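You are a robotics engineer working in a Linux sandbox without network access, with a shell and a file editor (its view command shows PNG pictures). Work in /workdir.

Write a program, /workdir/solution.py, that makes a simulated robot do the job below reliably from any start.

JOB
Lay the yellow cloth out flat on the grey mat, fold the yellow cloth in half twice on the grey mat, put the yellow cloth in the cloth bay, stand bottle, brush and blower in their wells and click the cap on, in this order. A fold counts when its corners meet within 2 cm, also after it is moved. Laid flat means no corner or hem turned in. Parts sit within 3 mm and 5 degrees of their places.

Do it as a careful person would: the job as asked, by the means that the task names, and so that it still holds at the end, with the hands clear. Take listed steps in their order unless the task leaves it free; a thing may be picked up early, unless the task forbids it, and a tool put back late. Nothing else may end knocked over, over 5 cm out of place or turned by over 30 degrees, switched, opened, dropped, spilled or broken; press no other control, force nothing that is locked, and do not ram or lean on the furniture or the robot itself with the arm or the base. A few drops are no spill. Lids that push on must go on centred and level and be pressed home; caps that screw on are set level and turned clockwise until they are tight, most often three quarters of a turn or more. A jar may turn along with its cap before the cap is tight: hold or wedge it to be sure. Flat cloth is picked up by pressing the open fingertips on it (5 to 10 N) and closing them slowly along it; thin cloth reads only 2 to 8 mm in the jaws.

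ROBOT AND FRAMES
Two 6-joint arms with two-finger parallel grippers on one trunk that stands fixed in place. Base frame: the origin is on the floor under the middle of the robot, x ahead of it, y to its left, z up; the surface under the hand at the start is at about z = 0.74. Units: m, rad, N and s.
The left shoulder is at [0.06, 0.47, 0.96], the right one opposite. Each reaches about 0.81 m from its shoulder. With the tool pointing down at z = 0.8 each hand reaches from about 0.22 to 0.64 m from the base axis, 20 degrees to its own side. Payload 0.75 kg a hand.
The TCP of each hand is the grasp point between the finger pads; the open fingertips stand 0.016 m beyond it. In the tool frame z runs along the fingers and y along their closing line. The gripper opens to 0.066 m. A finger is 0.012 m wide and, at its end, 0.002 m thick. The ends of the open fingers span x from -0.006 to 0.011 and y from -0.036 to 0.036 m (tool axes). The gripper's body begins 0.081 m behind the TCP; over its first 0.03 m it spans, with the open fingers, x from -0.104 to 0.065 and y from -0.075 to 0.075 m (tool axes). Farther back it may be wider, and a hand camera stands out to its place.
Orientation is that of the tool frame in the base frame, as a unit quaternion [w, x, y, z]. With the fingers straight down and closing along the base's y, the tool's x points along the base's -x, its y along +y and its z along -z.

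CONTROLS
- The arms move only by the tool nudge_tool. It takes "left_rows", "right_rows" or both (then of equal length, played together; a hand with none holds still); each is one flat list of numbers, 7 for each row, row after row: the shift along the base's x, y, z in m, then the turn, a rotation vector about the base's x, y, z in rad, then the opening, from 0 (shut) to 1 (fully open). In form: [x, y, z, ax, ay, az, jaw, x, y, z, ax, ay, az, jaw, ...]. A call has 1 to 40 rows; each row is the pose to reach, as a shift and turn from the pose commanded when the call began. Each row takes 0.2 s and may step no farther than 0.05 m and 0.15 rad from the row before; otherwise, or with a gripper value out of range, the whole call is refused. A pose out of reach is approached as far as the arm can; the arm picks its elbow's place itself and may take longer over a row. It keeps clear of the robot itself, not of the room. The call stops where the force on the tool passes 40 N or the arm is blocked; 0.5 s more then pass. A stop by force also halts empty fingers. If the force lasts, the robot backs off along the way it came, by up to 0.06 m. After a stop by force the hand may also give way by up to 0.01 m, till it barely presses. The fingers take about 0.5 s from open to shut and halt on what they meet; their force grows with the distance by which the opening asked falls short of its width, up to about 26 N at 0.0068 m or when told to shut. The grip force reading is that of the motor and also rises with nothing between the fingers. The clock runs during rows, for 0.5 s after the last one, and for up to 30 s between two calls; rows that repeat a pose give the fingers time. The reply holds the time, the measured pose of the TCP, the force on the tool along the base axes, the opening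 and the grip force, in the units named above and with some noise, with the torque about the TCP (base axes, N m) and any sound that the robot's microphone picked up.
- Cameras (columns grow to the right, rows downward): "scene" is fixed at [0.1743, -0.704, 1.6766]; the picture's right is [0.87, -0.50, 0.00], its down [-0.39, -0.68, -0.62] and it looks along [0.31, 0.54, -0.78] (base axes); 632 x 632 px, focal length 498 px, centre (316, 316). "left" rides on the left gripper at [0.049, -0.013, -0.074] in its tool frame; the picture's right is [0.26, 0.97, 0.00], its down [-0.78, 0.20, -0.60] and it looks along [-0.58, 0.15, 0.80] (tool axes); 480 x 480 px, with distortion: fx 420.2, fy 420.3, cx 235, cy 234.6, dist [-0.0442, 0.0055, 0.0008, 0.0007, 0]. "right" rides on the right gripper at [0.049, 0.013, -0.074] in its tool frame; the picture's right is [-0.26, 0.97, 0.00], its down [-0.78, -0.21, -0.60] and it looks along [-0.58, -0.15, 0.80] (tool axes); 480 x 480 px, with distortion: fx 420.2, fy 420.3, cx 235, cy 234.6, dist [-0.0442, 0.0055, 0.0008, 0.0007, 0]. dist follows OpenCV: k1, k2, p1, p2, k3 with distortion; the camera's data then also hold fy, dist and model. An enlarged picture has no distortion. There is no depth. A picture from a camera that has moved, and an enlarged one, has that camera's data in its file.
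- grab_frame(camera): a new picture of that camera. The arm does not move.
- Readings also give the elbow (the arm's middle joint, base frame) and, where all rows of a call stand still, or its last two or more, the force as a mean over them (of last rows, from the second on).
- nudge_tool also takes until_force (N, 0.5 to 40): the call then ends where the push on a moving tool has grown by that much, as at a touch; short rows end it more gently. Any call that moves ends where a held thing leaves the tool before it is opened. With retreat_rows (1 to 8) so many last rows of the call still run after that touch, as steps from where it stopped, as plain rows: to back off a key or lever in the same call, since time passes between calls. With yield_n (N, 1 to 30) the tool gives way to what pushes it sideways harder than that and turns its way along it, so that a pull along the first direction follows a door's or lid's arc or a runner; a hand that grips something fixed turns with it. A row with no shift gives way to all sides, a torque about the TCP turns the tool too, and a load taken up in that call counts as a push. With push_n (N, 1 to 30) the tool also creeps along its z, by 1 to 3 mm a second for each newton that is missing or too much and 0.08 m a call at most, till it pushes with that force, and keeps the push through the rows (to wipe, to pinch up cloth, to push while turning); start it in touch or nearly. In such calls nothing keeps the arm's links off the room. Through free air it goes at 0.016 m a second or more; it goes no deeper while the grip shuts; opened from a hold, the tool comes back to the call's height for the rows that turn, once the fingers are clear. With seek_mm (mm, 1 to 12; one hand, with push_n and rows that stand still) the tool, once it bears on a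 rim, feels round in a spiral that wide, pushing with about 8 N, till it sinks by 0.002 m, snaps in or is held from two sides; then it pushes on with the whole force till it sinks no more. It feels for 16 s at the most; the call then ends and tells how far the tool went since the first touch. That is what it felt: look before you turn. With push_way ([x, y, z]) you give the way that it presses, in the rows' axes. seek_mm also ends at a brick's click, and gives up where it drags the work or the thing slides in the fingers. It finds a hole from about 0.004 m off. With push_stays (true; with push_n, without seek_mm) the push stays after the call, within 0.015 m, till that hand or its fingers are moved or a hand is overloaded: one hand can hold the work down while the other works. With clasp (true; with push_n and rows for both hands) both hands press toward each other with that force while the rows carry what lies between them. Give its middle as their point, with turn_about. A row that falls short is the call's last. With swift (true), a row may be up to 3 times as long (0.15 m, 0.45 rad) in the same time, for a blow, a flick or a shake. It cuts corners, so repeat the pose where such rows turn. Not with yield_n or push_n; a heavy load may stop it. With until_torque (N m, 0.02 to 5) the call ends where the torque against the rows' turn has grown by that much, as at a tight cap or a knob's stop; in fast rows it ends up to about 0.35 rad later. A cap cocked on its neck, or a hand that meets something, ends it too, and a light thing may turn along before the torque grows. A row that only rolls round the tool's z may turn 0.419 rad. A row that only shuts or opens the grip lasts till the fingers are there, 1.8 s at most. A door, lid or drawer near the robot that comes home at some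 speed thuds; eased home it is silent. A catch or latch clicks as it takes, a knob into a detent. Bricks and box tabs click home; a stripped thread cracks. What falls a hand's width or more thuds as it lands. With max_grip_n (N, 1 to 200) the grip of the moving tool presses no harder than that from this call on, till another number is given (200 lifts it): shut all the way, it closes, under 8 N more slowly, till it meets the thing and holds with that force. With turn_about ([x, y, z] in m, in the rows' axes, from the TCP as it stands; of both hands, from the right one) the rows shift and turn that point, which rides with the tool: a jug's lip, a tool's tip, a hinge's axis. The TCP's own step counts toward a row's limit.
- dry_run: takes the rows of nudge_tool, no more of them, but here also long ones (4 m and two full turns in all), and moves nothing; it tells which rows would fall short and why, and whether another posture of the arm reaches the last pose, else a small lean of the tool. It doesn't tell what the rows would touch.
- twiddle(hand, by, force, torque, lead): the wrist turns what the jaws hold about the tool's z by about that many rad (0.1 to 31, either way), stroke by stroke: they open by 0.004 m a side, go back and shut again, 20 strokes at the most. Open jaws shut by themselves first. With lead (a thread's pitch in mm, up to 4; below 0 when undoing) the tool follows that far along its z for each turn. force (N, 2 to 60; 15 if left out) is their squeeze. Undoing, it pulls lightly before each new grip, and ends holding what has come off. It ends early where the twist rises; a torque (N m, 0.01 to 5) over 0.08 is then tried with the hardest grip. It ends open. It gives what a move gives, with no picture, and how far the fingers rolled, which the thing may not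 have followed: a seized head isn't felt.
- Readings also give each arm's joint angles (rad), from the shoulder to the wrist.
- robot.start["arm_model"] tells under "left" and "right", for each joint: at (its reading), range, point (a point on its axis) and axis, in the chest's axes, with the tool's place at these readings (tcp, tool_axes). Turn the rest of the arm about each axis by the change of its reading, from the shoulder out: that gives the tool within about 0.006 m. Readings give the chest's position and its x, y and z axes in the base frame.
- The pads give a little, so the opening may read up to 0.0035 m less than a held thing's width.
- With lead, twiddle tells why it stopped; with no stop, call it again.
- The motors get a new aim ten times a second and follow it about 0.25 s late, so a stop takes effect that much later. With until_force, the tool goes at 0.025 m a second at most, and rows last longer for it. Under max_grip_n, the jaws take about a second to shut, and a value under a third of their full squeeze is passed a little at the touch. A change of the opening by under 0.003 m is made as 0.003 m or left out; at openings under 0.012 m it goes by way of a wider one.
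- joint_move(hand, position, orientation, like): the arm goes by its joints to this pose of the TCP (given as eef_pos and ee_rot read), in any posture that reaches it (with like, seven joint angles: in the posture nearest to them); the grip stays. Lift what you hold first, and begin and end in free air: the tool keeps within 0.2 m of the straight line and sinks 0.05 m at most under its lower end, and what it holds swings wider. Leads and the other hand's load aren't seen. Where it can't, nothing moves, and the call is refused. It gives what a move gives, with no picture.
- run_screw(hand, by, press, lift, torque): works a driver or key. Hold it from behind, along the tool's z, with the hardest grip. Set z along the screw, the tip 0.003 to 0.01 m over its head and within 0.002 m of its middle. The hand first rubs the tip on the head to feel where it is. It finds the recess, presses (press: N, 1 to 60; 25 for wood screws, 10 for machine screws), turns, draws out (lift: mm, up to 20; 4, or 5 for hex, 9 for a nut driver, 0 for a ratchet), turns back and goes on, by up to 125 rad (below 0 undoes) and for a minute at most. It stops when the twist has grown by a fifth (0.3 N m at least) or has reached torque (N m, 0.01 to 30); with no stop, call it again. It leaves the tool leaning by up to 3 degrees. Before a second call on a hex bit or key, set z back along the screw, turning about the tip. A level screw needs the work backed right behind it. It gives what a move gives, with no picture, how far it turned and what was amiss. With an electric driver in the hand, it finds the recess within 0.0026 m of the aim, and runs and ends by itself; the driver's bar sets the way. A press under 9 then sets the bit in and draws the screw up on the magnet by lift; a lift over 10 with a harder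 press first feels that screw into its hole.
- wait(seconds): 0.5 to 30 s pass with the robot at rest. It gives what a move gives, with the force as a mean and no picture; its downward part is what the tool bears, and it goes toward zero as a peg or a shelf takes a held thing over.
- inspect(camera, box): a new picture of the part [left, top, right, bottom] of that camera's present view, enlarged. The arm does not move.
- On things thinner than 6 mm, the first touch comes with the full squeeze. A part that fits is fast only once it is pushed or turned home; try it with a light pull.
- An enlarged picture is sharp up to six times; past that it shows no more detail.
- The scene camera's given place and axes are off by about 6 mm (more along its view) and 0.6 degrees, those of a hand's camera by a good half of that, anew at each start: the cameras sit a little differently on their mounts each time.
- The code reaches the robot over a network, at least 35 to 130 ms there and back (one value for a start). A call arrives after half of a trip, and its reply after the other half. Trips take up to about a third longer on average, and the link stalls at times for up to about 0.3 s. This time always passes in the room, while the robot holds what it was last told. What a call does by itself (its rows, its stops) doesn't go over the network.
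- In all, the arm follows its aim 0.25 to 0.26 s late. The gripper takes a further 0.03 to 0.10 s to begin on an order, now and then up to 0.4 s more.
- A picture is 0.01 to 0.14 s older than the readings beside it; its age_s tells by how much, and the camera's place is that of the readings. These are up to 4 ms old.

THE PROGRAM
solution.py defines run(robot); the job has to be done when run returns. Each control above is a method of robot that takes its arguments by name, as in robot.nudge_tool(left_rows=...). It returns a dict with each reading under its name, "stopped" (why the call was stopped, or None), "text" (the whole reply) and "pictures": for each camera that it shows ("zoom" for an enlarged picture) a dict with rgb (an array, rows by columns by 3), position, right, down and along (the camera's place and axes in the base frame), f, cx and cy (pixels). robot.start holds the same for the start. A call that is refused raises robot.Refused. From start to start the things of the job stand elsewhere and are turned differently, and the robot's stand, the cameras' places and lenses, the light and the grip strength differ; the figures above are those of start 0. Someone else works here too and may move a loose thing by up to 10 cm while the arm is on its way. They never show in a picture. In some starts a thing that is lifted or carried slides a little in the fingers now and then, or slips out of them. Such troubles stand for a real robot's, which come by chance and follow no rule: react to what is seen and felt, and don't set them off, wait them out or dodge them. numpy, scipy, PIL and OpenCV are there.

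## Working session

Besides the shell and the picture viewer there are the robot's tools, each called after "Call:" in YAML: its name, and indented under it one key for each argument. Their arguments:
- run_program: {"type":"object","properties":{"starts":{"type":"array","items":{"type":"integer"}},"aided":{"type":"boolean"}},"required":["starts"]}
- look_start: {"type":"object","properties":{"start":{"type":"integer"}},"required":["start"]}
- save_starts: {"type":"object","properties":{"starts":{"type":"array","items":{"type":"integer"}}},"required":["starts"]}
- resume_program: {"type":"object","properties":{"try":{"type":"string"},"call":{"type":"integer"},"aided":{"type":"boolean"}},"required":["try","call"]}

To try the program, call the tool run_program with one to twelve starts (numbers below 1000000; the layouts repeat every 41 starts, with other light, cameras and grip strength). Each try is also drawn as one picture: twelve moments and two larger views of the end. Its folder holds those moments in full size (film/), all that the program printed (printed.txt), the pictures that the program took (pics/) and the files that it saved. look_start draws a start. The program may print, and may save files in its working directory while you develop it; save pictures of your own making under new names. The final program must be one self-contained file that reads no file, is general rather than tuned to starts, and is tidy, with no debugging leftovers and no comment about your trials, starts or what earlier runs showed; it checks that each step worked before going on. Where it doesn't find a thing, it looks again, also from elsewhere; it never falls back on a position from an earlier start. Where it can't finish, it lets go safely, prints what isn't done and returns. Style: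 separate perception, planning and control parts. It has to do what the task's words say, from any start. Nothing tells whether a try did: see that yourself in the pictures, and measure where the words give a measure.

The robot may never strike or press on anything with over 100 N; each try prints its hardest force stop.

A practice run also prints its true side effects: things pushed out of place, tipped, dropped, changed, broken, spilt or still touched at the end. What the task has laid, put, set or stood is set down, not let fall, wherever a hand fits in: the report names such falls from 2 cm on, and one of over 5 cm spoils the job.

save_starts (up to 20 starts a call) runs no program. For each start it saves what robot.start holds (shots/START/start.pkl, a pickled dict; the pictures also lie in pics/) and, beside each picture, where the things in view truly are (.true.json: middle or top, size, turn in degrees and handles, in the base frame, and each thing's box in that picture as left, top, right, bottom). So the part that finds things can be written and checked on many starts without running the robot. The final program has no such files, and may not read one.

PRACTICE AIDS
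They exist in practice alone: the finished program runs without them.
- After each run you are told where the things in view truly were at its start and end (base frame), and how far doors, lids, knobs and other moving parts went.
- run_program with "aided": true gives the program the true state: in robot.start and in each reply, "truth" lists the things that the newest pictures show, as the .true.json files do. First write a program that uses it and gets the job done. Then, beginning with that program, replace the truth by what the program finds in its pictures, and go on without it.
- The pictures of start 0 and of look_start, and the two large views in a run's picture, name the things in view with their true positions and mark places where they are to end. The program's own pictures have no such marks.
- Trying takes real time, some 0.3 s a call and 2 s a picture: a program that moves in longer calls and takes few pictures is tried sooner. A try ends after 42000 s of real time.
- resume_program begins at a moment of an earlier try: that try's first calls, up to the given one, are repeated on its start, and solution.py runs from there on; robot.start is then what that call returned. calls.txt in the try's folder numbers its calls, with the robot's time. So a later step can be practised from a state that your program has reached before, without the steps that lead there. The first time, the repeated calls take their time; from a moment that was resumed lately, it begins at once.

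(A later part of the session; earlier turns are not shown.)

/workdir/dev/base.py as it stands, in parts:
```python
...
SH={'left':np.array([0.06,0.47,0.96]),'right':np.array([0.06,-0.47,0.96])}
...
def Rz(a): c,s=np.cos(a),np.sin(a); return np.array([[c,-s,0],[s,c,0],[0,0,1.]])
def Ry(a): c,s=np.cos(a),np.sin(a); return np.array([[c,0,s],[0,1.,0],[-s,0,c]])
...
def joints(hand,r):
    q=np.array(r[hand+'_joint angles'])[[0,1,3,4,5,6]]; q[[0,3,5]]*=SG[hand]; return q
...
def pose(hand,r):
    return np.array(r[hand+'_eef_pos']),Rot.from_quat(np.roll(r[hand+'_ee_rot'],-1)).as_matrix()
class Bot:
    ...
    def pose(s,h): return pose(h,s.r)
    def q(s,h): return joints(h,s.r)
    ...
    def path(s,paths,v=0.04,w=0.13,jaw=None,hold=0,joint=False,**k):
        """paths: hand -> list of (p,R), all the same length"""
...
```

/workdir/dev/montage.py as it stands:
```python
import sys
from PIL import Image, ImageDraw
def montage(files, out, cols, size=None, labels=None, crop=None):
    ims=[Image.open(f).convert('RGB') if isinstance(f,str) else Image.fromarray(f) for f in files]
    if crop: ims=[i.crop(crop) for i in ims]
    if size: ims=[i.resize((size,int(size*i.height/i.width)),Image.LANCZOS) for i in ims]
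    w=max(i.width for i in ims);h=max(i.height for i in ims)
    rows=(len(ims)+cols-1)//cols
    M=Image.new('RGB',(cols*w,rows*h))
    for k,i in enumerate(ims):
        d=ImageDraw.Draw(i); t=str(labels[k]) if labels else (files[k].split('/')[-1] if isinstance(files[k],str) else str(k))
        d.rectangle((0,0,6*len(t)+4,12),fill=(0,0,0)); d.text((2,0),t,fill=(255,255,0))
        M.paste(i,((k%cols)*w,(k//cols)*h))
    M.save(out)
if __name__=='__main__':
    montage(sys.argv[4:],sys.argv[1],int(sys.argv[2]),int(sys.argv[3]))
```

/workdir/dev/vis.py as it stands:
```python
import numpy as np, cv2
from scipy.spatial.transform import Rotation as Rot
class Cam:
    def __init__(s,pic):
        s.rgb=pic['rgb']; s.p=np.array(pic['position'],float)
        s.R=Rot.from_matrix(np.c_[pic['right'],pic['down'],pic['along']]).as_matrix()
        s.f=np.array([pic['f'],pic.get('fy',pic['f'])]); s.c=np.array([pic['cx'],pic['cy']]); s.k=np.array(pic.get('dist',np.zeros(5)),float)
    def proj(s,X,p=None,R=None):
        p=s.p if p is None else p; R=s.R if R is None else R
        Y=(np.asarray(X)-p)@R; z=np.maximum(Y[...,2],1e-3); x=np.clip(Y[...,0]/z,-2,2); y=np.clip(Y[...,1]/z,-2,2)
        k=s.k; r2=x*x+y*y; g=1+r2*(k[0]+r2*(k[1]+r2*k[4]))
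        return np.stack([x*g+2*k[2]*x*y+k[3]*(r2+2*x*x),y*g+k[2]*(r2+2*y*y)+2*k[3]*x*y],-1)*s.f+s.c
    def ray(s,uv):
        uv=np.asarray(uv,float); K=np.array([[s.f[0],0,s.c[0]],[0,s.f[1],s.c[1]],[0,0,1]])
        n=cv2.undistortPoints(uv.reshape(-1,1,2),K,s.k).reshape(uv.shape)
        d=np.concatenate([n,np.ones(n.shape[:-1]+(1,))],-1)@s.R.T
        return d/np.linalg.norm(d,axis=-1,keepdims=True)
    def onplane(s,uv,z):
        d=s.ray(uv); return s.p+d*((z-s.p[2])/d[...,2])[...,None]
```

View /workdir/dev/m1.png

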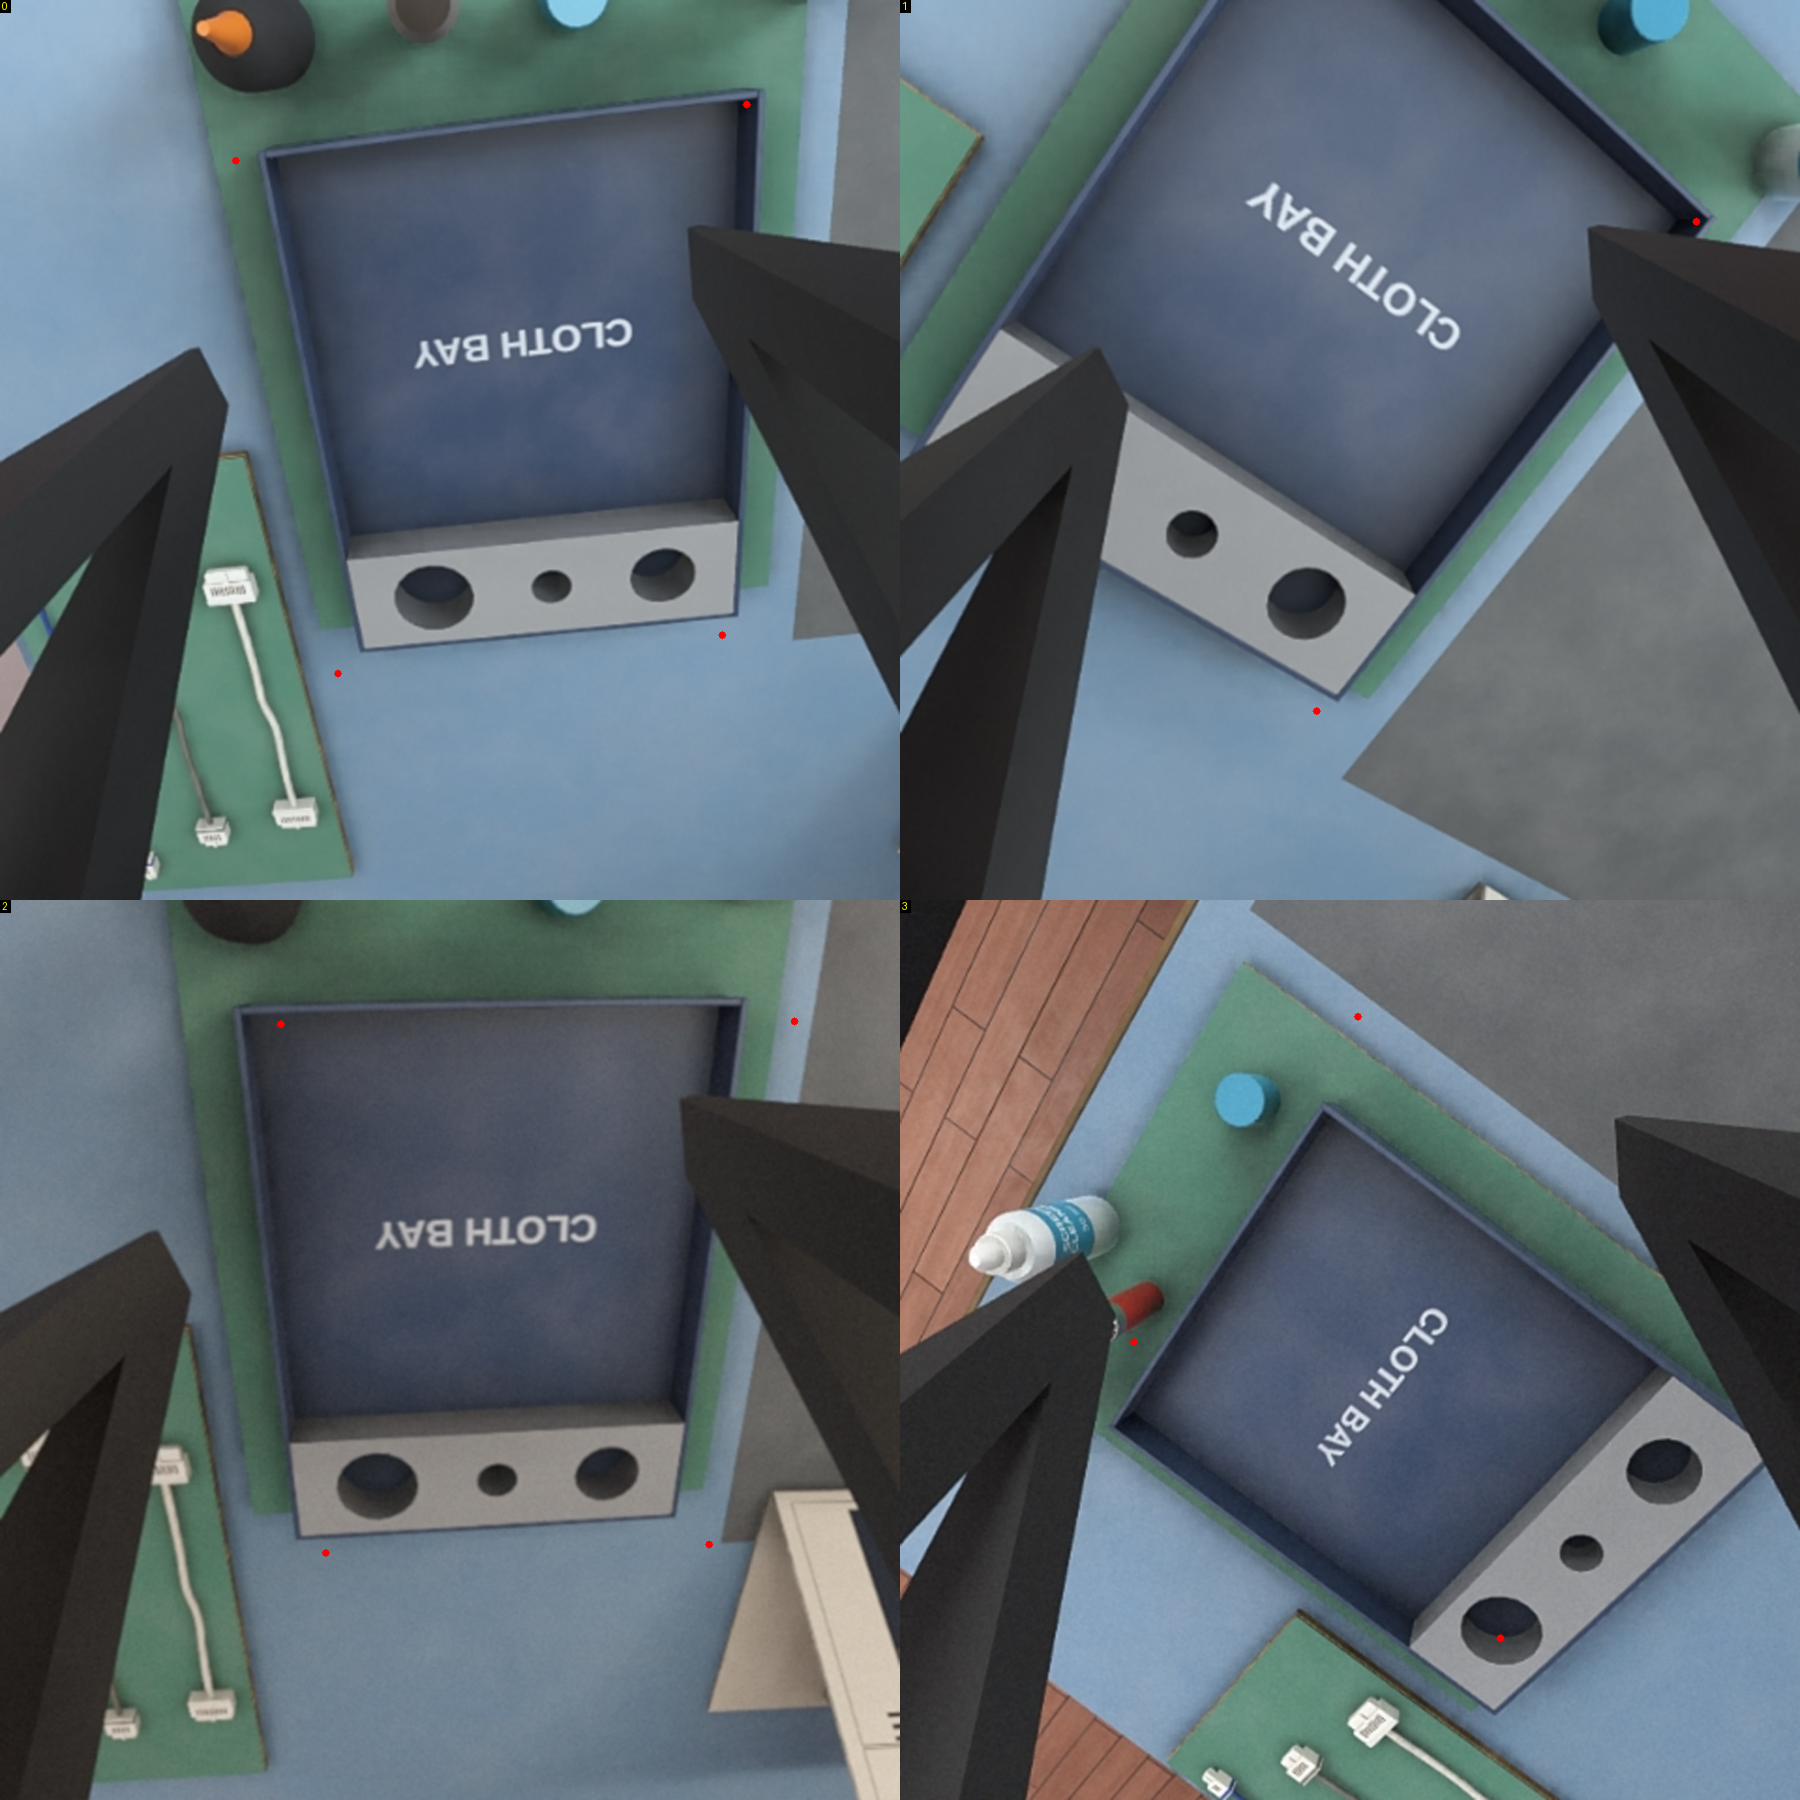

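```bash
cd /workdir; cat > dev/edges.py <<'EOF'
import numpy as np, cv2
from scipy.spatial.transform import Rotation as Rot
from scipy.ndimage import map_coordinates
from scipy.optimize import least_squares
from vis import Cam
TABLE,MAT,BOARD,CASE,BLOCK,WELL,SIDE,BSIDE=range(8)
COL=np.array([[-.24,.19,0],[-.055,.025,-.33],[-.43,-.17,-.2],[-.2,.35,-.75],[-.045,.045,0.0],[-.07,.08,-.95],[-.045,.045,-.45],[-.05,-.2,-.6]])
WELLS=np.array([[0.126,0.060,0.0175],[0.126,0.0,0.0105],[0.126,-0.060,0.0215]])
def feat(rgb,s=0.7):
    L=np.log(cv2.GaussianBlur(rgb.astype(np.float32),(0,0),s)+4)
    return np.dstack([L[...,0]-L[...,1],L[...,2]-L[...,1],L[...,1]])
def rect(x0,x1,y0,y1,z): return np.array([[x0,y0,z],[x1,y0,z],[x1,y1,z],[x0,y1,z]])
def dense(P,step=0.006):
    out=[];T=[];E=[]
    for i,(a,b) in enumerate(zip(P,np.roll(P,-1,0))):
        n=max(1,int(np.linalg.norm(b-a)/step)); t=(np.arange(n)+.5)/n
        out.append(a+t[:,None]*(b-a)); T.append(np.tile((b-a)/np.linalg.norm(b-a),(n,1)));E+=[i]*n
    return np.vstack(out),np.vstack(T),np.array(E)
def model(bay,mat,eye):
    o=np.array([bay[0],bay[1],0]); m=np.array([mat[0],mat[1],0])
    faces=[(rect(-.2,.2,-.2,.2,.74)+m,MAT,'mat')]
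    def box(r,z0,top,side,name):
        for a,b in zip(r,np.roll(r,-1,0)):
            n=np.cross(b-a,[0,0,1])
            if n@(eye-a)>0: faces.append((np.array([a,b,[*b[:2],z0],[*a[:2],z0]]),side,name+'s'))
        faces.append((r,top,name))
    box(rect(-.176,.164,-.13,.13,.748)+o,.74,BOARD,BSIDE,'board')
    box(rect(-.102,.160,-.103,.103,.776)+o,.748,CASE,CASE,'case')
    if eye[0]<o[0]+.097: faces.append((np.array([[.097,-.098,.776],[.097,.098,.776],[.097,.098,.752],[.097,-.098,.752]])+o,SIDE,'side'))
    faces.append((rect(.097,.155,-.098,.098,.776)+o,BLOCK,'block'))
    a=np.linspace(0,2*np.pi,24,endpoint=False)
    for i,w in enumerate(WELLS): faces.append((np.c_[w[0]+w[2]*np.cos(a),w[1]+w[2]*np.sin(a),0*a+.776]+o,WELL,'well%d'%i))
    return faces
def samples(cam,p,R,bay,mat,gap=2.5):
    faces=model(bay,mat,p); H,W=cam.rgb.shape[:2]
    lab=np.zeros((H+240,W+240),np.uint8); out=[]
    for i,(P,c,n) in enumerate(faces):
        X=np.vstack([np.linspace(a,b,8) for a,b in zip(P,np.roll(P,-1,0))])
        cv2.fillPoly(lab,[np.round((cam.proj(X,p,R)+120)*16).astype(np.int32)],i+1,shift=4)
    cls=np.array([TABLE]+[f[1] for f in faces])
    XS=[];TS=[];A=[];B=[];N=[]
    for i,(P,c,n) in enumerate(faces):
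        if c==SIDE: continue
        X,T,E=dense(P,0.01 if c in(MAT,BOARD,BSIDE) else 0.006)
        u=cam.proj(X,p,R); t=cam.proj(X+T*1e-3,p,R)-u; t/=np.linalg.norm(t,axis=1)[:,None]+1e-9; nn=np.c_[-t[:,1],t[:,0]]
        ok=((X-p)@R[:,2]>0.05)&np.all((u>-110)&(u<np.array([W,H])+110),1)
        X,T,u,nn,E=X[ok],T[ok],u[ok],nn[ok],E[ok]
        la=lab[tuple(np.round(u+120+nn*gap).astype(int).T[::-1])]; lb=lab[tuple(np.round(u+120-nn*gap).astype(int).T[::-1])]
        ok=(np.maximum(la,lb)==i+1)&(cls[la]!=cls[lb])
        XS.append(X[ok]);TS.append(T[ok]);A.append(cls[la][ok]);B.append(cls[lb][ok]);N+=[n+str(e if c!=WELL else '') for e in E[ok]]
    return np.vstack(XS),np.vstack(TS),np.concatenate(A),np.concatenate(B),np.array(N)
def normals(cam,X,T,p,R):
    u=cam.proj(X,p,R); t=cam.proj(X+T*1e-3,p,R)-u; t/=np.linalg.norm(t,axis=1)[:,None]; return u,np.c_[-t[:,1],t[:,0]]
def look(F,u):
    return cv2.remap(F,u[...,0].astype(np.float32),u[...,1].astype(np.float32),cv2.INTER_LINEAR,borderMode=cv2.BORDER_CONSTANT,borderValue=(9,9,9))
SIG=np.array([.075,.075,.35])
def fit(cam,bay,mat,p=None,R=None,coarse=True):
    p=cam.p.copy() if p is None else p; R=cam.R.copy() if R is None else R
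    F=feat(cam.rgb)
    if coarse:
        F2=feat(cam.rgb,1.5)
        X,T,A,B,N=samples(cam,p,R,bay,mat,4); X,T,A,B=X[::2],T[::2],A[::2],B[::2]; best=(-1,)
        g=np.arange(-72,73,4); S=np.stack(np.meshgrid(g,g),-1).reshape(-1,1,2)
        for roll in np.radians([-6,-4,-2,0,2,4,6]):
            R1=R@Rot.from_rotvec([0,0,roll]).as_matrix(); u,n=normals(cam,X,T,p,R1)
            D=look(F2,u+S+4*n)-look(F2,u+S-4*n); e=COL[A]-COL[B]
            sc=np.maximum(0,np.exp(-.5*(((D-e)/SIG/1.3)**2).sum(-1))-np.exp(-.5*((e/SIG/1.3)**2).sum(-1))*1.5).sum(1); k=sc.argmax()
            if sc[k]>best[0]: best=(sc[k],R1,S[k,0])
        s=best[2]/cam.f; R=best[1]@Rot.from_rotvec([s[1],-s[0],0]).as_matrix()
    p0=p.copy()
    for rad in ([14,10,6,3,2] if coarse else [6,3,2]):
        X,T,A,B,N=samples(cam,p,R,bay,mat); u,n=normals(cam,X,T,p,R)
        o=np.arange(-rad-3,rad+3.1,.5); V=look(F,u[:,None]+o[None,:,None]*n[:,None])
        e=(COL[A]-COL[B])[:,None]; D=V[:,8:]-V[:,:-8]; oc=o[4:-4]
        sc=np.exp(-.5*(((D-e)/SIG/1.2)**2).sum(-1))
        w=e/SIG**2; w/=(w*e).sum(-1,keepdims=True); G=((V[:,6:-2]-V[:,2:-6])*w).sum(-1)
        G2=np.where(sc>0.1,G,0); k=np.clip(G2[:,2:-2].argmax(1)+2,2,len(oc)-3); i=np.arange(len(k))
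        a,b,c=G[i,k-2],G[i,k],G[i,k+2]; ok=(G2[i,k]>0.3)&(b>=a)&(b>=c)
        d=oc[k]+np.clip((a-c)/(2*(a-2*b+c)-1e-9),-1,1)
        m=u+d[:,None]*n
        wt=np.where((A==BSIDE)|(B==BSIDE)|(A+B==BOARD)&((A==TABLE)|(B==TABLE)),0.3,1.)
        X,T,m,n,N,wt=X[ok],T[ok],m[ok],n[ok],N[ok],wt[ok]
        def res(x):
            return np.r_[wt*((cam.proj(X,p+x[:3],R@Rot.from_rotvec(x[3:]).as_matrix())-m)*n).sum(1),(p+x[:3]-p0)/0.03]
        s=least_squares(res,np.zeros(6),loss='cauchy',f_scale=max(.5,rad/5),x_scale=.002)
        p=p+s.x[:3]; R=R@Rot.from_rotvec(s.x[3:]).as_matrix()
    r=s.fun[:-3]/wt; C=np.linalg.inv(s.jac.T@s.jac+1e-6*np.eye(6))*.25
    return dict(p=p,R=R,X=X,T=T,m=m,n=n,N=N,r=r,wt=wt,sd=np.sqrt(np.diag(C)))
EOF
cat > dev/t_fit.py <<'EOF'
import sys,pickle,cv2,numpy as np,time; sys.path.insert(0,'dev')
from montage import montage
from edges import *
from base import *
ims=[];ALL={}
for run in [2,3,24]:
    L=pickle.load(open(f'runs/005_start{run}/log.pkl','rb'))
    by=-0.47 if run==2 else -0.42; bay=[.473,by]; mat=[.485,by+.35]
    out=[]
    for i,l in enumerate(L):
        c=Cam(l['pic']); t=time.time()
        f=fit(c,bay,mat); f['cam']=l['cam']; f['read']=l['read']; f['c']=c; out.append(f)
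        if run==2 and i%2==0: print(i,l['cam'],len(f['r']),'%.2f'%np.median(abs(f['r'])),((f['p']-c.p)*1000).round(1),np.degrees(Rot.from_matrix(f['R']@c.R.T).as_rotvec()).round(2),(f['sd'][:3]*1000).round(1),round(time.time()-t,1))
        im=c.rgb.copy()
        for u,r in zip(f['m'],f['r']): cv2.circle(im,tuple(np.round(u).astype(int)),1,(0,255,0) if abs(r)<.7 else (255,0,0),-1)
        if i%9==4: ims.append(im)
        c.rgb=None
    ALL[run]=out
pickle.dump(ALL,open('dev/fits.pkl','wb'))
montage(ims[:20],'dev/m1.png',5,380)
EOF
python3 dev/t_fit.py
```

```text
0 left 46 0.07 [0.3 4.4 1.4] [-2.03  1.86  2.71] [15.   5.  14.6] 0.2
2 scene 339 0.33 [-11.8 -16.4   4.2] [ 0.25 -0.56 -0.12] [1.9 1.8 1.6] 0.6
4 right 294 0.31 [-8.4 -5.3  2.1] [-1.01 -0.45 -1.14] [0.6 1.  0.8] 0.6
6 right 198 0.16 [-9.1 -0.4  3.6] [ 1.27 -1.18 -0.65] [0.2 0.6 0.6] 0.5
8 right 205 0.31 [-6.8 -5.4  0.9] [-0.93 -1.17 -0.66] [0.7 0.6 0.9] 0.6
10 right 192 0.49 [ -4.1 -13.4   0.1] [ 0.59 -1.39 -0.48] [0.6 1.  0.6] 0.6
12 right 67 0.06 [30.7  9.1 28. ] [-1.18  4.23 -1.41] [1.7 1.4 2. ] 0.4
14 right 245 0.60 [-9.3 -3.5  5.4] [-0.31 -1.83 -0.71] [0.9 1.1 0.8] 0.6
16 right 256 0.28 [-8.3 -5.   2.1] [-1.01 -0.72 -1.11] [0.7 0.9 0.6] 0.5
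18 right 248 0.40 [-7.1  7.9  5.2] [ 0.74 -1.17 -1.02] [1.2 1.2 1.7] 0.7
20 right 216 0.43 [-6.7 -5.5  2. ] [-0.39 -1.79 -0.68] [1.1 1.4 0.4] 0.9
22 right 270 0.49 [-8.4  4.1 14.1] [ 1.13 -1.45 -0.16] [0.7 0.4 0.9] 0.6
24 right 263 0.44 [-9.3  3.3  1.6] [ 0.1  -1.93 -1.13] [1.4 0.9 1. ] 0.6
26 right 209 0.44 [-7.4 -4.5  2.6] [-0.67 -1.75 -0.84] [0.8 1.  0.6] 0.9
28 right 195 0.43 [-2.8  7.9  2.4] [-0.58 -1.39 -1.45] [2.  1.5 1.6] 0.7
30 right 241 0.52 [-8.2  4.2  1.2] [ 0.23 -1.82 -0.81] [1.  0.9 1.1] 0.5
32 right 257 0.59 [-8.8  4.5  9.2] [ 0.38 -1.43 -0.44] [0.7 0.4 0.9] 0.5
34 right 202 0.34 [-4.6  3.3  4.4] [-0.37 -1.19 -1.03] [0.9 1.6 1.3] 0.5
36 right 218 0.63 [-6.8 -6.2 12.7] [-1.19 -0.39 -1.32] [0.5 0.3 0.8] 0.5
38 right 155 0.40 [-7.9  2.9  6.6] [-0.38 -1.36 -0.62] [1.1 1.1 0.8] 0.6
40 left 134 0.18 [ 1.9  4.6 -3.5] [-2.39  1.91  3.34] [0.5 0.2 0.7] 0.7
42 left 90 0.06 [-2.4  4.7 -3.7] [-1.59  2.01  2.43] [2.2 1.8 7.7] 0.4
44 left 274 0.31 [-0.4  6.5 -3.6] [-2.38  1.13  1.58] [1.4 0.4 1. ] 0.6
46 left 169 0.16 [ 1.3  4.  -4. ] [-2.6   1.6   3.72] [0.6 0.2 0.5] 0.5
48 left 156 0.15 [ 3.1  5.1 -4.2] [-2.42  1.61  2.6 ] [0.7 0.3 0.6] 0.5
50 left 264 0.30 [-0.4  4.5 -2.3] [-1.96  1.95  2.56] [0.5 0.4 1. ] 0.5
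52 left 337 0.31 [ 1.8  4.6 -3.1] [-2.78  2.    2.43] [0.6 0.3 0.7] 0.5
54 left 337 0.31 [ 2.7  4.1 -4.7] [-2.87  1.8   3.05] [0.8 0.2 0.6] 0.5
56 left 252 0.34 [ 1.3  3.1 -3.4] [-2.58  1.82  3.63] [0.6 0.3 0.8] 0.5
58 left 172 0.12 [ 1.9  4.3 -4. ] [-2.57  1.65  3.18] [0.6 0.2 0.6] 0.5
60 left 342 0.28 [ 4.9  3.4 -4.9] [-3.11  1.7   2.61] [0.7 0.2 0.4] 0.5
62 left 143 0.12 [-0.1  3.8 -3. ] [-1.5   2.59  3.23] [0.2 0.7 1.2] 0.5
```

View /workdir/dev/m1.png

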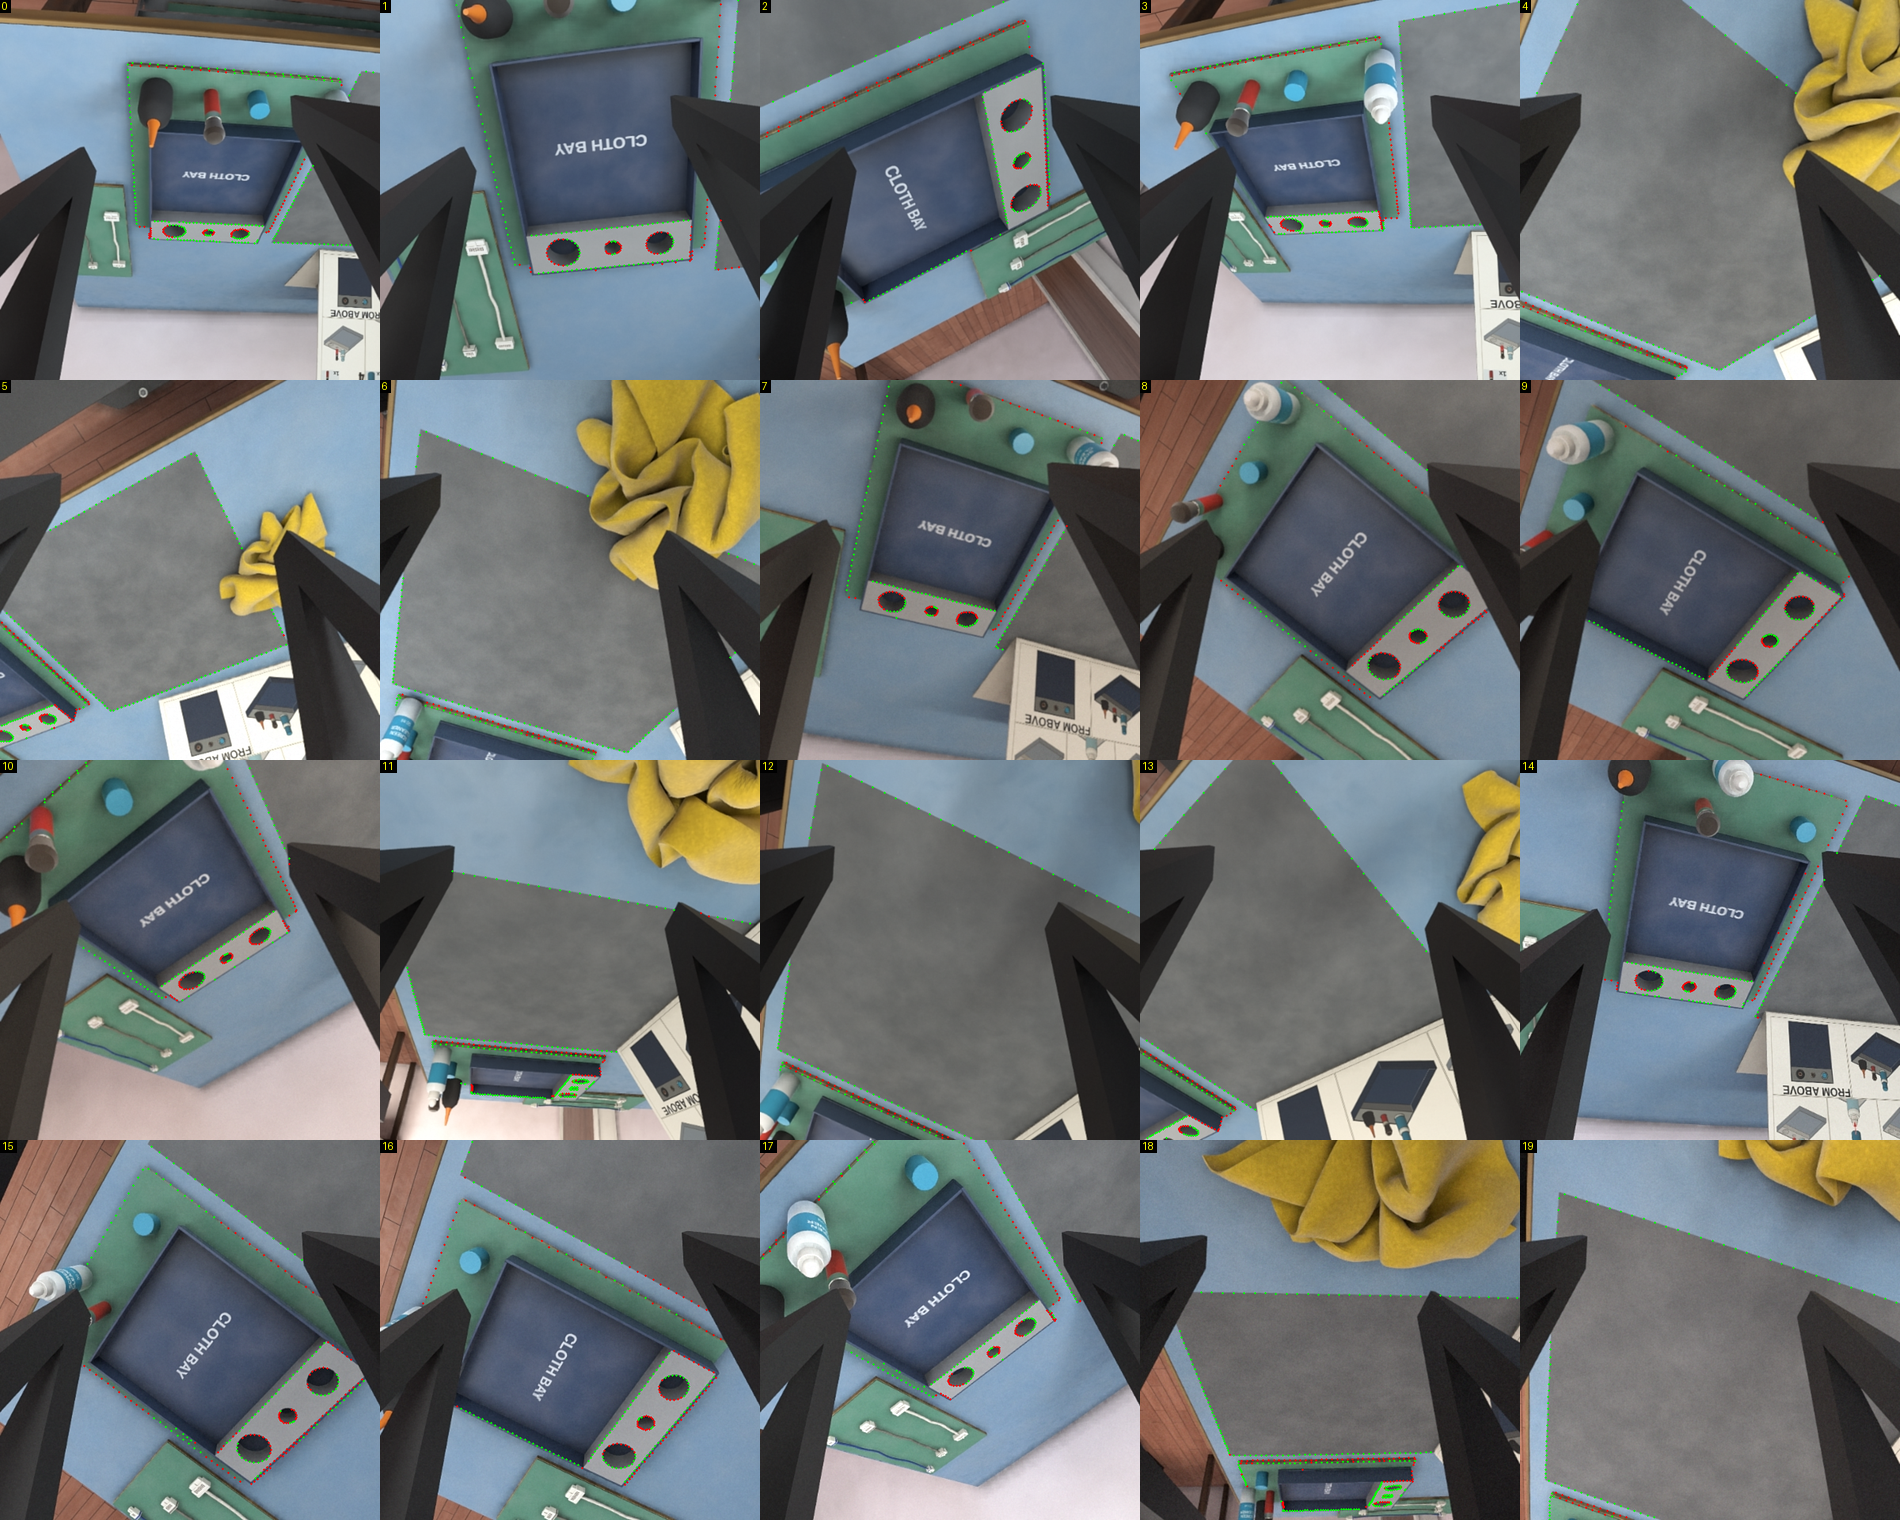

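```bash
cd /workdir; cat > dev/t_geo.py <<'EOF'
import sys,pickle,numpy as np; sys.path.insert(0,'dev')
from edges import *
import edges
from base import *
ALL=pickle.load(open('dev/fits.pkl','rb'))
names=['block0','block1','block2','block3','case0','case1','case2','case3','cases','board0','board1','board2','board3','boards','mat0','mat1','mat2','mat3']
par=names+[f'w{i}{k}' for i in range(3) for k in 'xyr']+['zblock','zmat','zcase']
pi={n:i for i,n in enumerate(par)}
def basis(f,by):
    B=np.zeros((len(f['X']),3,len(par)))
    for k,(X,T,n) in enumerate(zip(f['X'],f['T'],f['N'])):
        out=np.cross(T,[0,0,1])
        if n.startswith('well'):
            i=n[4]; B[k,0,pi[f'w{i}x']]=1;B[k,1,pi[f'w{i}y']]=1;B[k,:,pi[f'w{i}r']]=out; B[k,2,pi['zblock']]=1
        elif n in pi:
            B[k,:,pi[n]]=out
            if n.startswith('block'): B[k,2,pi['zblock']]=1
            if n.startswith('mat'): B[k,2,pi['zmat']]=1
            if n.startswith('case'): B[k,2,pi['zcase']]=1
        elif n.startswith('cases') : B[k,:,pi['cases']]=-out
        elif n.startswith('boards') : B[k,:,pi['boards']]=-out
    return B
F=[f for run in ALL for f in ALL[run] if f['cam']!='scene' and len(f['r'])>100]
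for f in F: f['B']=basis(f,0)
g=np.zeros(len(par))
for it in range(12):
    H=np.eye(len(par))/0.005**2; 
    for n in ['mat0','mat1','mat2','mat3','zcase']: H[pi[n],pi[n]]=1/0.00002**2
    b=-H@g; st=[]
    for f in F:
        c=f['c']; X=f['X']+f['B']@g
        r=lambda X,p,R:((c.proj(X,p,R)-f['m'])*f['n']).sum(1)
        r0=r(X,f['p'],f['R']); e=1e-5
        Jx=np.stack([(r(X+e*v,f['p'],f['R'])-r0)/e for v in np.eye(3)],1)
        Jp=np.c_[-Jx,np.stack([(r(X,f['p'],f['R']@Rot.from_rotvec(e*v).as_matrix())-r0)/e for v in np.eye(3)],1)]
        Jg=np.einsum('ki,kij->kj',Jx,f['B']); w=f['wt']**2/(1+(r0/.5)**2)/.3**2
        A=Jp.T@(w[:,None]*Jp)+np.eye(6)*1e3; C=Jp.T@(w[:,None]*Jg); bp=-Jp.T@(w*r0); Ai=np.linalg.inv(A)
        H+=Jg.T@(w[:,None]*Jg)-C.T@Ai@C; b+=-Jg.T@(w*r0)-C.T@Ai@bp; st.append((Ai,C,bp)); f['r']=r0
    d=np.linalg.solve(H,b); g+=d
    for f,(Ai,C,bp) in zip(F,st):
        x=Ai@(bp-C@d); f['p']=f['p']+x[:3]; f['R']=f['R']@Rot.from_rotvec(x[3:]).as_matrix()
print(np.median(np.abs(np.concatenate([f['r'] for f in F]))))
print({n:round(float(v)*1000,2) for n,v in zip(par,g)})
EOF
python3 dev/t_geo.py
```

```text
0.1354115495763488
{'block0': 3.41, 'block1': 2.99, 'block2': 1.95, 'block3': -2.21, 'case0': -0.01, 'case1': 1.36, 'case2': -0.84, 'case3': -3.05, 'cases': -5.63, 'board0': 1.2, 'board1': 0.62, 'board2': -0.85, 'board3': 0.04, 'boards': -1.6, 'mat0': -0.11, 'mat1': 0.06, 'mat2': 0.01, 'mat3': -0.06, 'w0x': 2.78, 'w0y': 1.13, 'w0r': -1.0, 'w1x': 2.71, 'w1y': 2.9, 'w1r': -0.67, 'w2x': 2.78, 'w2y': 0.61, 'w2r': -1.0, 'zblock': 0.83, 'zmat': 1.1, 'zcase': -0.06}
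```

```bash
cd /workdir; python3 - <<'EOF'
import re
s=open('dev/edges.py').read()
s=s.replace("WELLS=np.array([[0.126,0.060,0.0175],[0.126,0.0,0.0105],[0.126,-0.060,0.0215]])","WELLS=np.array([[0.128,0.0615,0.0168],[0.128,0.0035,0.010],[0.128,-0.059,0.0208]])")
s=s.replace("[[.097,-.098,.776],[.097,.098,.776],[.097,.098,.752],[.097,-.098,.752]]","[[.099,-.1,.776],[.099,.1,.776],[.099,.1,.752],[.099,-.1,.752]]").replace("rect(.097,.155,-.098,.098,.776)","rect(.099,.157,-.1,.1,.776)").replace("rect(-.2,.2,-.2,.2,.74)","rect(-.2,.2,-.2,.2,.7405)")
s=s.replace("""        m=u+d[:,None]*n
""","""        m=u+d[:,None]*n
        if rad<=3:
            o=np.arange(-2.5,2.6,.25); V=look(RAW,m[:,None]+o[None,:,None]*n[:,None]); dv=V[:,-3:].mean(1)-V[:,:3].mean(1)
            G=np.maximum(((V[:,2:]-V[:,:-2])*dv[:,None]).sum(-1),0)**2+1e-6
            m=m+n*np.clip((G*o[1:-1]).sum(1)/G.sum(1),-1,1)[:,None]
""").replace("    F=feat(cam.rgb)\n","    F=feat(cam.rgb); RAW=cv2.GaussianBlur(cam.rgb.astype(np.float32),(0,0),.6)\n")
s=s.replace("wt=np.where((A==BSIDE)|(B==BSIDE)|(A+B==BOARD)&((A==TABLE)|(B==TABLE)),0.3,1.)","wt=np.where((A==BSIDE)|(B==BSIDE)|(A==BOARD)|(B==BOARD),0.2,1.)")
open('dev/edges.py','w').write(s)
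EOF
python3 dev/t_fit.py | head -12; python3 dev/t_geo.py
```

```text
0 left 46 0.06 [0.3 4.3 1.3] [-2.05  1.85  2.69] [15.   5.  14.5] 0.3
2 scene 364 0.08 [-5.6 -9.   7.2] [-0.12 -0.3  -0.07] [1.6 1.5 1.3] 0.6
4 right 312 0.18 [-8.7 -3.6  4.6] [-1.25 -0.4  -1.12] [0.6 1.2 0.8] 0.5
6 right 205 0.08 [-7.8  1.2  4.2] [ 1.12 -1.08 -0.68] [0.2 0.5 0.5] 0.5
8 right 242 0.21 [-5.3 -5.7  5.7] [-0.99 -0.68 -0.59] [0.7 0.5 0.9] 0.7
10 right 197 0.11 [-2.7 -4.3  3.7] [-0.67 -1.38 -0.52] [0.5 0.8 0.4] 0.5
12 right 78 0.06 [-4.8 -1.4  3.3] [ 0.14 -1.87 -0.52] [1.3 0.8 1. ] 0.3
14 right 237 0.13 [-4.7 -0.8  4.8] [-0.62 -1.54 -0.58] [0.7 0.9 0.6] 0.5
16 right 289 0.13 [-7.1 -4.8  5.1] [-1.14 -0.55 -1.01] [0.7 0.8 0.5] 0.5
18 right 257 0.10 [-7.6  5.   5. ] [ 0.83 -1.15 -0.58] [0.7 0.8 1. ] 0.6
20 right 218 0.15 [-2.8 -3.9  4.3] [-0.62 -1.44 -0.5 ] [0.8 1.  0.4] 0.7
22 right 269 0.14 [-1.7  6.9  5.4] [ 0.04 -1.01 -0.39] [0.5 0.3 0.6] 0.4
0.0976620648983602
{'block0': -0.11, 'block1': -0.1, 'block2': 0.17, 'block3': -0.01, 'case0': -2.04, 'case1': 0.03, 'case2': -1.68, 'case3': -2.38, 'cases': 3.38, 'board0': -0.36, 'board1': -0.07, 'board2': -0.14, 'board3': -0.19, 'boards': -0.56, 'mat0': -0.07, 'mat1': 0.06, 'mat2': 0.02, 'mat3': -0.04, 'w0x': 0.17, 'w0y': 0.55, 'w0r': 0.05, 'w1x': 0.16, 'w1y': 0.57, 'w1r': 0.32, 'w2x': 0.2, 'w2y': 1.04, 'w2r': 0.04, 'zblock': 0.21, 'zmat': 0.06, 'zcase': -0.01}
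```

```bash
cd /workdir; python3 - <<'EOF'
s=open('dev/edges.py').read()
s=s.replace("WELLS=np.array([[0.128,0.0615,0.0168],[0.128,0.0035,0.010],[0.128,-0.059,0.0208]])","WELLS=np.array([[0.128,0.062,0.0168],[0.128,0.004,0.0103],[0.128,-0.058,0.0208]])")
s=s.replace("        if c==SIDE: continue\n","        if c in (SIDE,CASE): continue\n").replace("0.2,1.)","0.3,1.)")
s=s.replace("sd=np.sqrt(np.diag(C)))","sd=np.sqrt(np.diag(C)),C=C)")
open('dev/edges.py','w').write(s)
EOF
python3 dev/t_fit.py >/dev/null; cat > dev/t_kin.py <<'EOF'
import sys,pickle,numpy as np; sys.path.insert(0,'dev')
from edges import *
from base import *
ALL=pickle.load(open('dev/fits.pkl','rb'))
def frames(h,q):
    R=Rz(q[0]); A=[np.array([0,0,1.]),R[:,1]]; P=[SH[h],SH[h]]; R=R@Ry(q[1]); p=SH[h]+R@[0.0595,0,0.3]; A.append(R[:,1]);P.append(p)
    R=R@Ry(q[2]); p=p+R@[0,0,0.3]; A.append(R[:,2]);P.append(p); R=R@Rz(q[3]); A.append(R[:,1]);P.append(p); R=R@Ry(q[4]); A.append(R[:,2]);P.append(p)
    return np.array(A),np.array(P)
def jac(h,q,x):
    A,P=frames(h,q); return np.vstack([np.cross(A,x-P).T,A.T])
for run in ALL:
  for h in ['right','left']:
    F=[f for f in ALL[run] if f['cam']==h and len(f['r'])>100 and f['sd'][:3].max()<.002 and np.median(abs(f['r']))<.25]
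    E=[];rows=[]
    for f in F:
        c=f['c']; q=joints(h,f['read']); tp,tR=pose(h,f['read'])
        e=np.r_[f['p']-c.p,Rot.from_matrix(f['R']@c.R.T).as_rotvec()]
        J=jac(h,q,c.p); dq=np.linalg.solve(J,e)
        etcp=e[:3]+np.cross(e[3:],tp-c.p)
        E.append(np.r_[q,np.degrees(dq),tR.T@etcp*1000,np.degrees(tR.T@e[3:])])
    E=np.array(E); print(run,h,len(F)); 
    if run==3: print(E.round(2)[:16])
    print('mean',E.mean(0)[6:].round(2)); print('sd  ',E.std(0)[6:].round(2))
EOF
python3 dev/t_kin.py
```

```text
2 right 34
mean [ 0.52 -1.3   0.66 -0.92 -0.56  1.38  5.35 -0.02 -4.5   0.1  -0.83  0.76]
sd   [1.48 0.54 0.76 0.42 0.65 1.5  1.58 1.45 1.27 1.06 0.81 0.21]
2 left 19
mean [ 1.52 -0.52  1.27 -3.06 -1.32 -1.26  1.23  2.76  2.14  2.01 -1.58 -2.93]
sd   [0.19 0.7  1.17 0.22 0.61 0.3  0.95 1.34 0.85 0.84 1.2  0.91]
3 right 33
[[  0.71   0.17   1.58  -0.     1.41   0.71  -0.33  -0.78   1.34   1.96  -2.31  -0.25   1.61   4.5    1.47  -2.61  -0.05   0.39]
 [  0.02  -0.75   2.32   0.17   1.4   -0.98  -0.68  -1.19   0.58   2.82  -0.7   -0.53  -6.19   4.59  -1.02  -0.31  -3.02   0.5 ]
 [ -0.07  -0.32   1.82  -0.05   1.7   -0.65  -1.04  -0.81   0.88   2.96  -1.44  -0.94  -3.81   4.31   1.4   -1.59  -2.86  -0.29]
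 [  1.05  -0.59   2.2   -0.14   1.36   1.36   1.26  -0.57   1.12   0.91  -1.76   1.46   7.97   3.11   2.9   -1.59   0.8    0.36]
 [ -0.15   0.12   1.9    0.35   1.07  -2.3   -0.98  -1.15   1.56   2.67  -1.14  -1.08  -2.08   0.82  -2.31   2.29  -1.     1.24]
 [ -0.46  -0.18   2.21   0.11   0.99  -1.53  -1.38  -0.73   1.21   3.41  -1.46  -1.9   -2.27   0.99   0.95   1.02  -2.71   1.38]
 [  0.59  -0.85   2.66  -0.03   0.91   0.86   0.73  -1.02   0.6    1.1   -1.25   1.26   2.87   4.99  -0.5   -2.03  -0.21   1.29]
 [  0.16   0.34   1.42  -0.11   1.66  -0.51  -0.64  -0.77   1.18   2.79  -1.7   -0.56  -3.09   4.41   1.67  -1.97  -2.5   -0.25]
 [  0.     0.05   1.64   0.02   1.67  -0.25  -0.85  -0.66   0.83   2.76  -1.58  -0.76  -2.66   4.15   0.62  -2.48  -2.11  -0.2 ]
 [  0.35   0.43   1.04   0.18   1.98   1.09  -0.8   -0.53   0.94   2.16  -1.8   -0.78  -0.34   3.3   -0.    -2.4    1.28  -0.82]
 [ -0.63  -0.46   2.05   0.22   1.54  -1.44  -2.09  -1.02   0.98   3.24  -0.74  -1.86  -2.92   1.28  -0.64   0.81  -3.36   0.27]
 [  0.8    1.08   0.23   0.08   1.95   1.5   -0.52 -14.08  28.24   1.35 -15.68  -1.98   0.63   2.47  -0.19  -1.72   1.61  -0.9 ]
 [  0.81   0.25   1.45  -0.28   1.3    1.96  -0.38  -1.11   1.9    1.37  -2.14  -0.04   1.69  -2.61   1.42  -0.67   1.72   0.47]
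 [  1.34  -0.23   1.93  -0.31   1.44   1.92   0.8   -0.57   1.71   0.87  -1.88   1.09   8.41  -3.05   4.5   -0.66   1.2    0.09]
 [  0.65   0.45   1.11  -0.1    1.85  -0.78  -0.12  -1.08   1.79   2.59  -1.84   0.12  -5.19   5.74   1.6   -0.97  -2.56  -0.56]
 [ -0.07  -0.08   1.98   0.05   1.36  -0.66  -1.04  -0.68   0.78   2.93  -1.32  -1.24  -3.37   3.15   0.22  -1.59  -2.83   0.41]]
mean [-0.44 -1.23  2.    2.14 -2.08 -0.38  0.23  2.85  0.79 -1.16 -0.52  0.27]
sd   [0.7  2.28 4.66 0.68 2.43 0.83 3.72 2.65 1.38 1.4  1.79 0.62]
3 left 15
[[ -0.39   0.18   1.83  -0.2    1.03   1.43   0.89  -1.28   1.25  -3.87  -2.57  -4.31  -5.96   3.43  -4.26  -2.29  -3.61  -7.15]
 [ -0.71   0.21   1.22   0.02   1.82   0.78   0.4   -1.43   1.74  -4.26  -2.58  -4.64  -8.87  -7.55  -0.54   1.36  -4.54  -3.97]
 [ -0.8    0.26   1.02   0.04   1.95   0.15   0.42  -1.73   2.41  -4.48  -2.92  -4.8   -2.21 -11.19   0.09   3.8   -2.83  -3.55]
 [ -0.64   0.26   1.66  -0.08   1.24   0.81   0.61  -1.1    1.24  -4.1   -2.5   -4.5   -8.64  -4.11  -2.11   0.92  -4.47  -6.46]
 [ -0.93   0.58   1.08   0.03   1.52  -0.11   0.66  -1.33   2.23  -4.48  -3.17  -4.54  -1.22  -9.94   0.15   4.72  -1.74  -5.43]
 [ -0.66   0.66   1.02  -0.06   1.69   0.88   0.71  -1.72   2.95  -4.32  -3.56  -4.27  -7.9   -4.52   0.6    1.02  -4.95  -4.52]
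 [ -1.09   0.55   0.64  -0.     2.15  -0.48   0.65  -3.54   6.44  -5.11  -5.36  -4.89   3.9   -9.04   2.86   5.03  -0.12  -2.72]
 [ -1.17   0.17   1.13   0.02   1.92  -0.47   0.05  -1.     1.32  -4.69  -2.6   -5.14   3.72 -14.88   0.11   4.96  -0.04  -3.6 ]
 [ -1.02   0.2    1.42  -0.     1.59  -0.21   0.38  -0.85   1.09  -4.6   -2.47  -4.74  -0.55 -13.84  -0.22   4.99  -1.2   -5.02]
 [ -0.86  -0.22   1.88   0.02   1.34   0.44  -0.14  -0.95   0.36  -3.97  -1.61  -5.18  -9.06 -11.42  -3.59   2.57  -3.64  -5.96]
 [ -0.79  -0.01   1.61   0.06   1.43   0.45   0.31  -1.07   0.8   -4.1   -1.91  -4.76  -7.26  -9.78  -3.     2.68  -3.7   -5.65]
 [ -0.69   0.28   1.03   0.09   1.94   0.52   0.61  -1.67   2.28  -4.42  -2.78  -4.6   -5.17  -8.21   0.18   2.56  -3.92  -3.55]
 [ -0.7   -0.01   1.83   0.     1.22   0.64   0.42  -1.09   0.77  -4.02  -1.94  -4.71  -8.48  -6.74  -3.2    1.67  -4.04  -6.51]
 [ -0.8    0.36   1.31   0.04   1.59   0.25   0.66  -1.04   1.34  -4.42  -2.41  -4.46  -4.81  -9.46  -0.62   3.84  -3.13  -5.03]
 [ -0.78   0.09   1.92  -0.15   0.91   0.23   0.47  -1.     0.84  -3.95  -2.35  -4.72  -6.66  -6.3   -3.64   2.37  -3.17  -7.6 ]]
mean [ 0.47 -1.39  1.8  -4.32 -2.72 -4.68 -4.61 -8.24 -1.15  2.68 -3.01 -5.12]
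sd   [0.25 0.64 1.42 0.32 0.85 0.25 4.23 4.28 1.96 1.94 1.49 1.41]
24 right 30
mean [-2.6  -1.    1.68  6.67 -2.19  0.55  2.46  0.06  2.64 -2.34  0.12  3.93]
sd   [0.74 0.6  0.74 0.36 0.37 0.87 7.84 5.43 2.36 3.43 5.12 1.78]
24 left 13
mean [-0.56 -0.31  0.77  1.63 -0.96  1.49 -0.07  1.79  1.39 -1.35 -0.15  2.01]
sd   [0.08 0.62 1.17 0.06 0.63 0.12 0.58 1.18 1.28 0.33 0.81 0.55]
```

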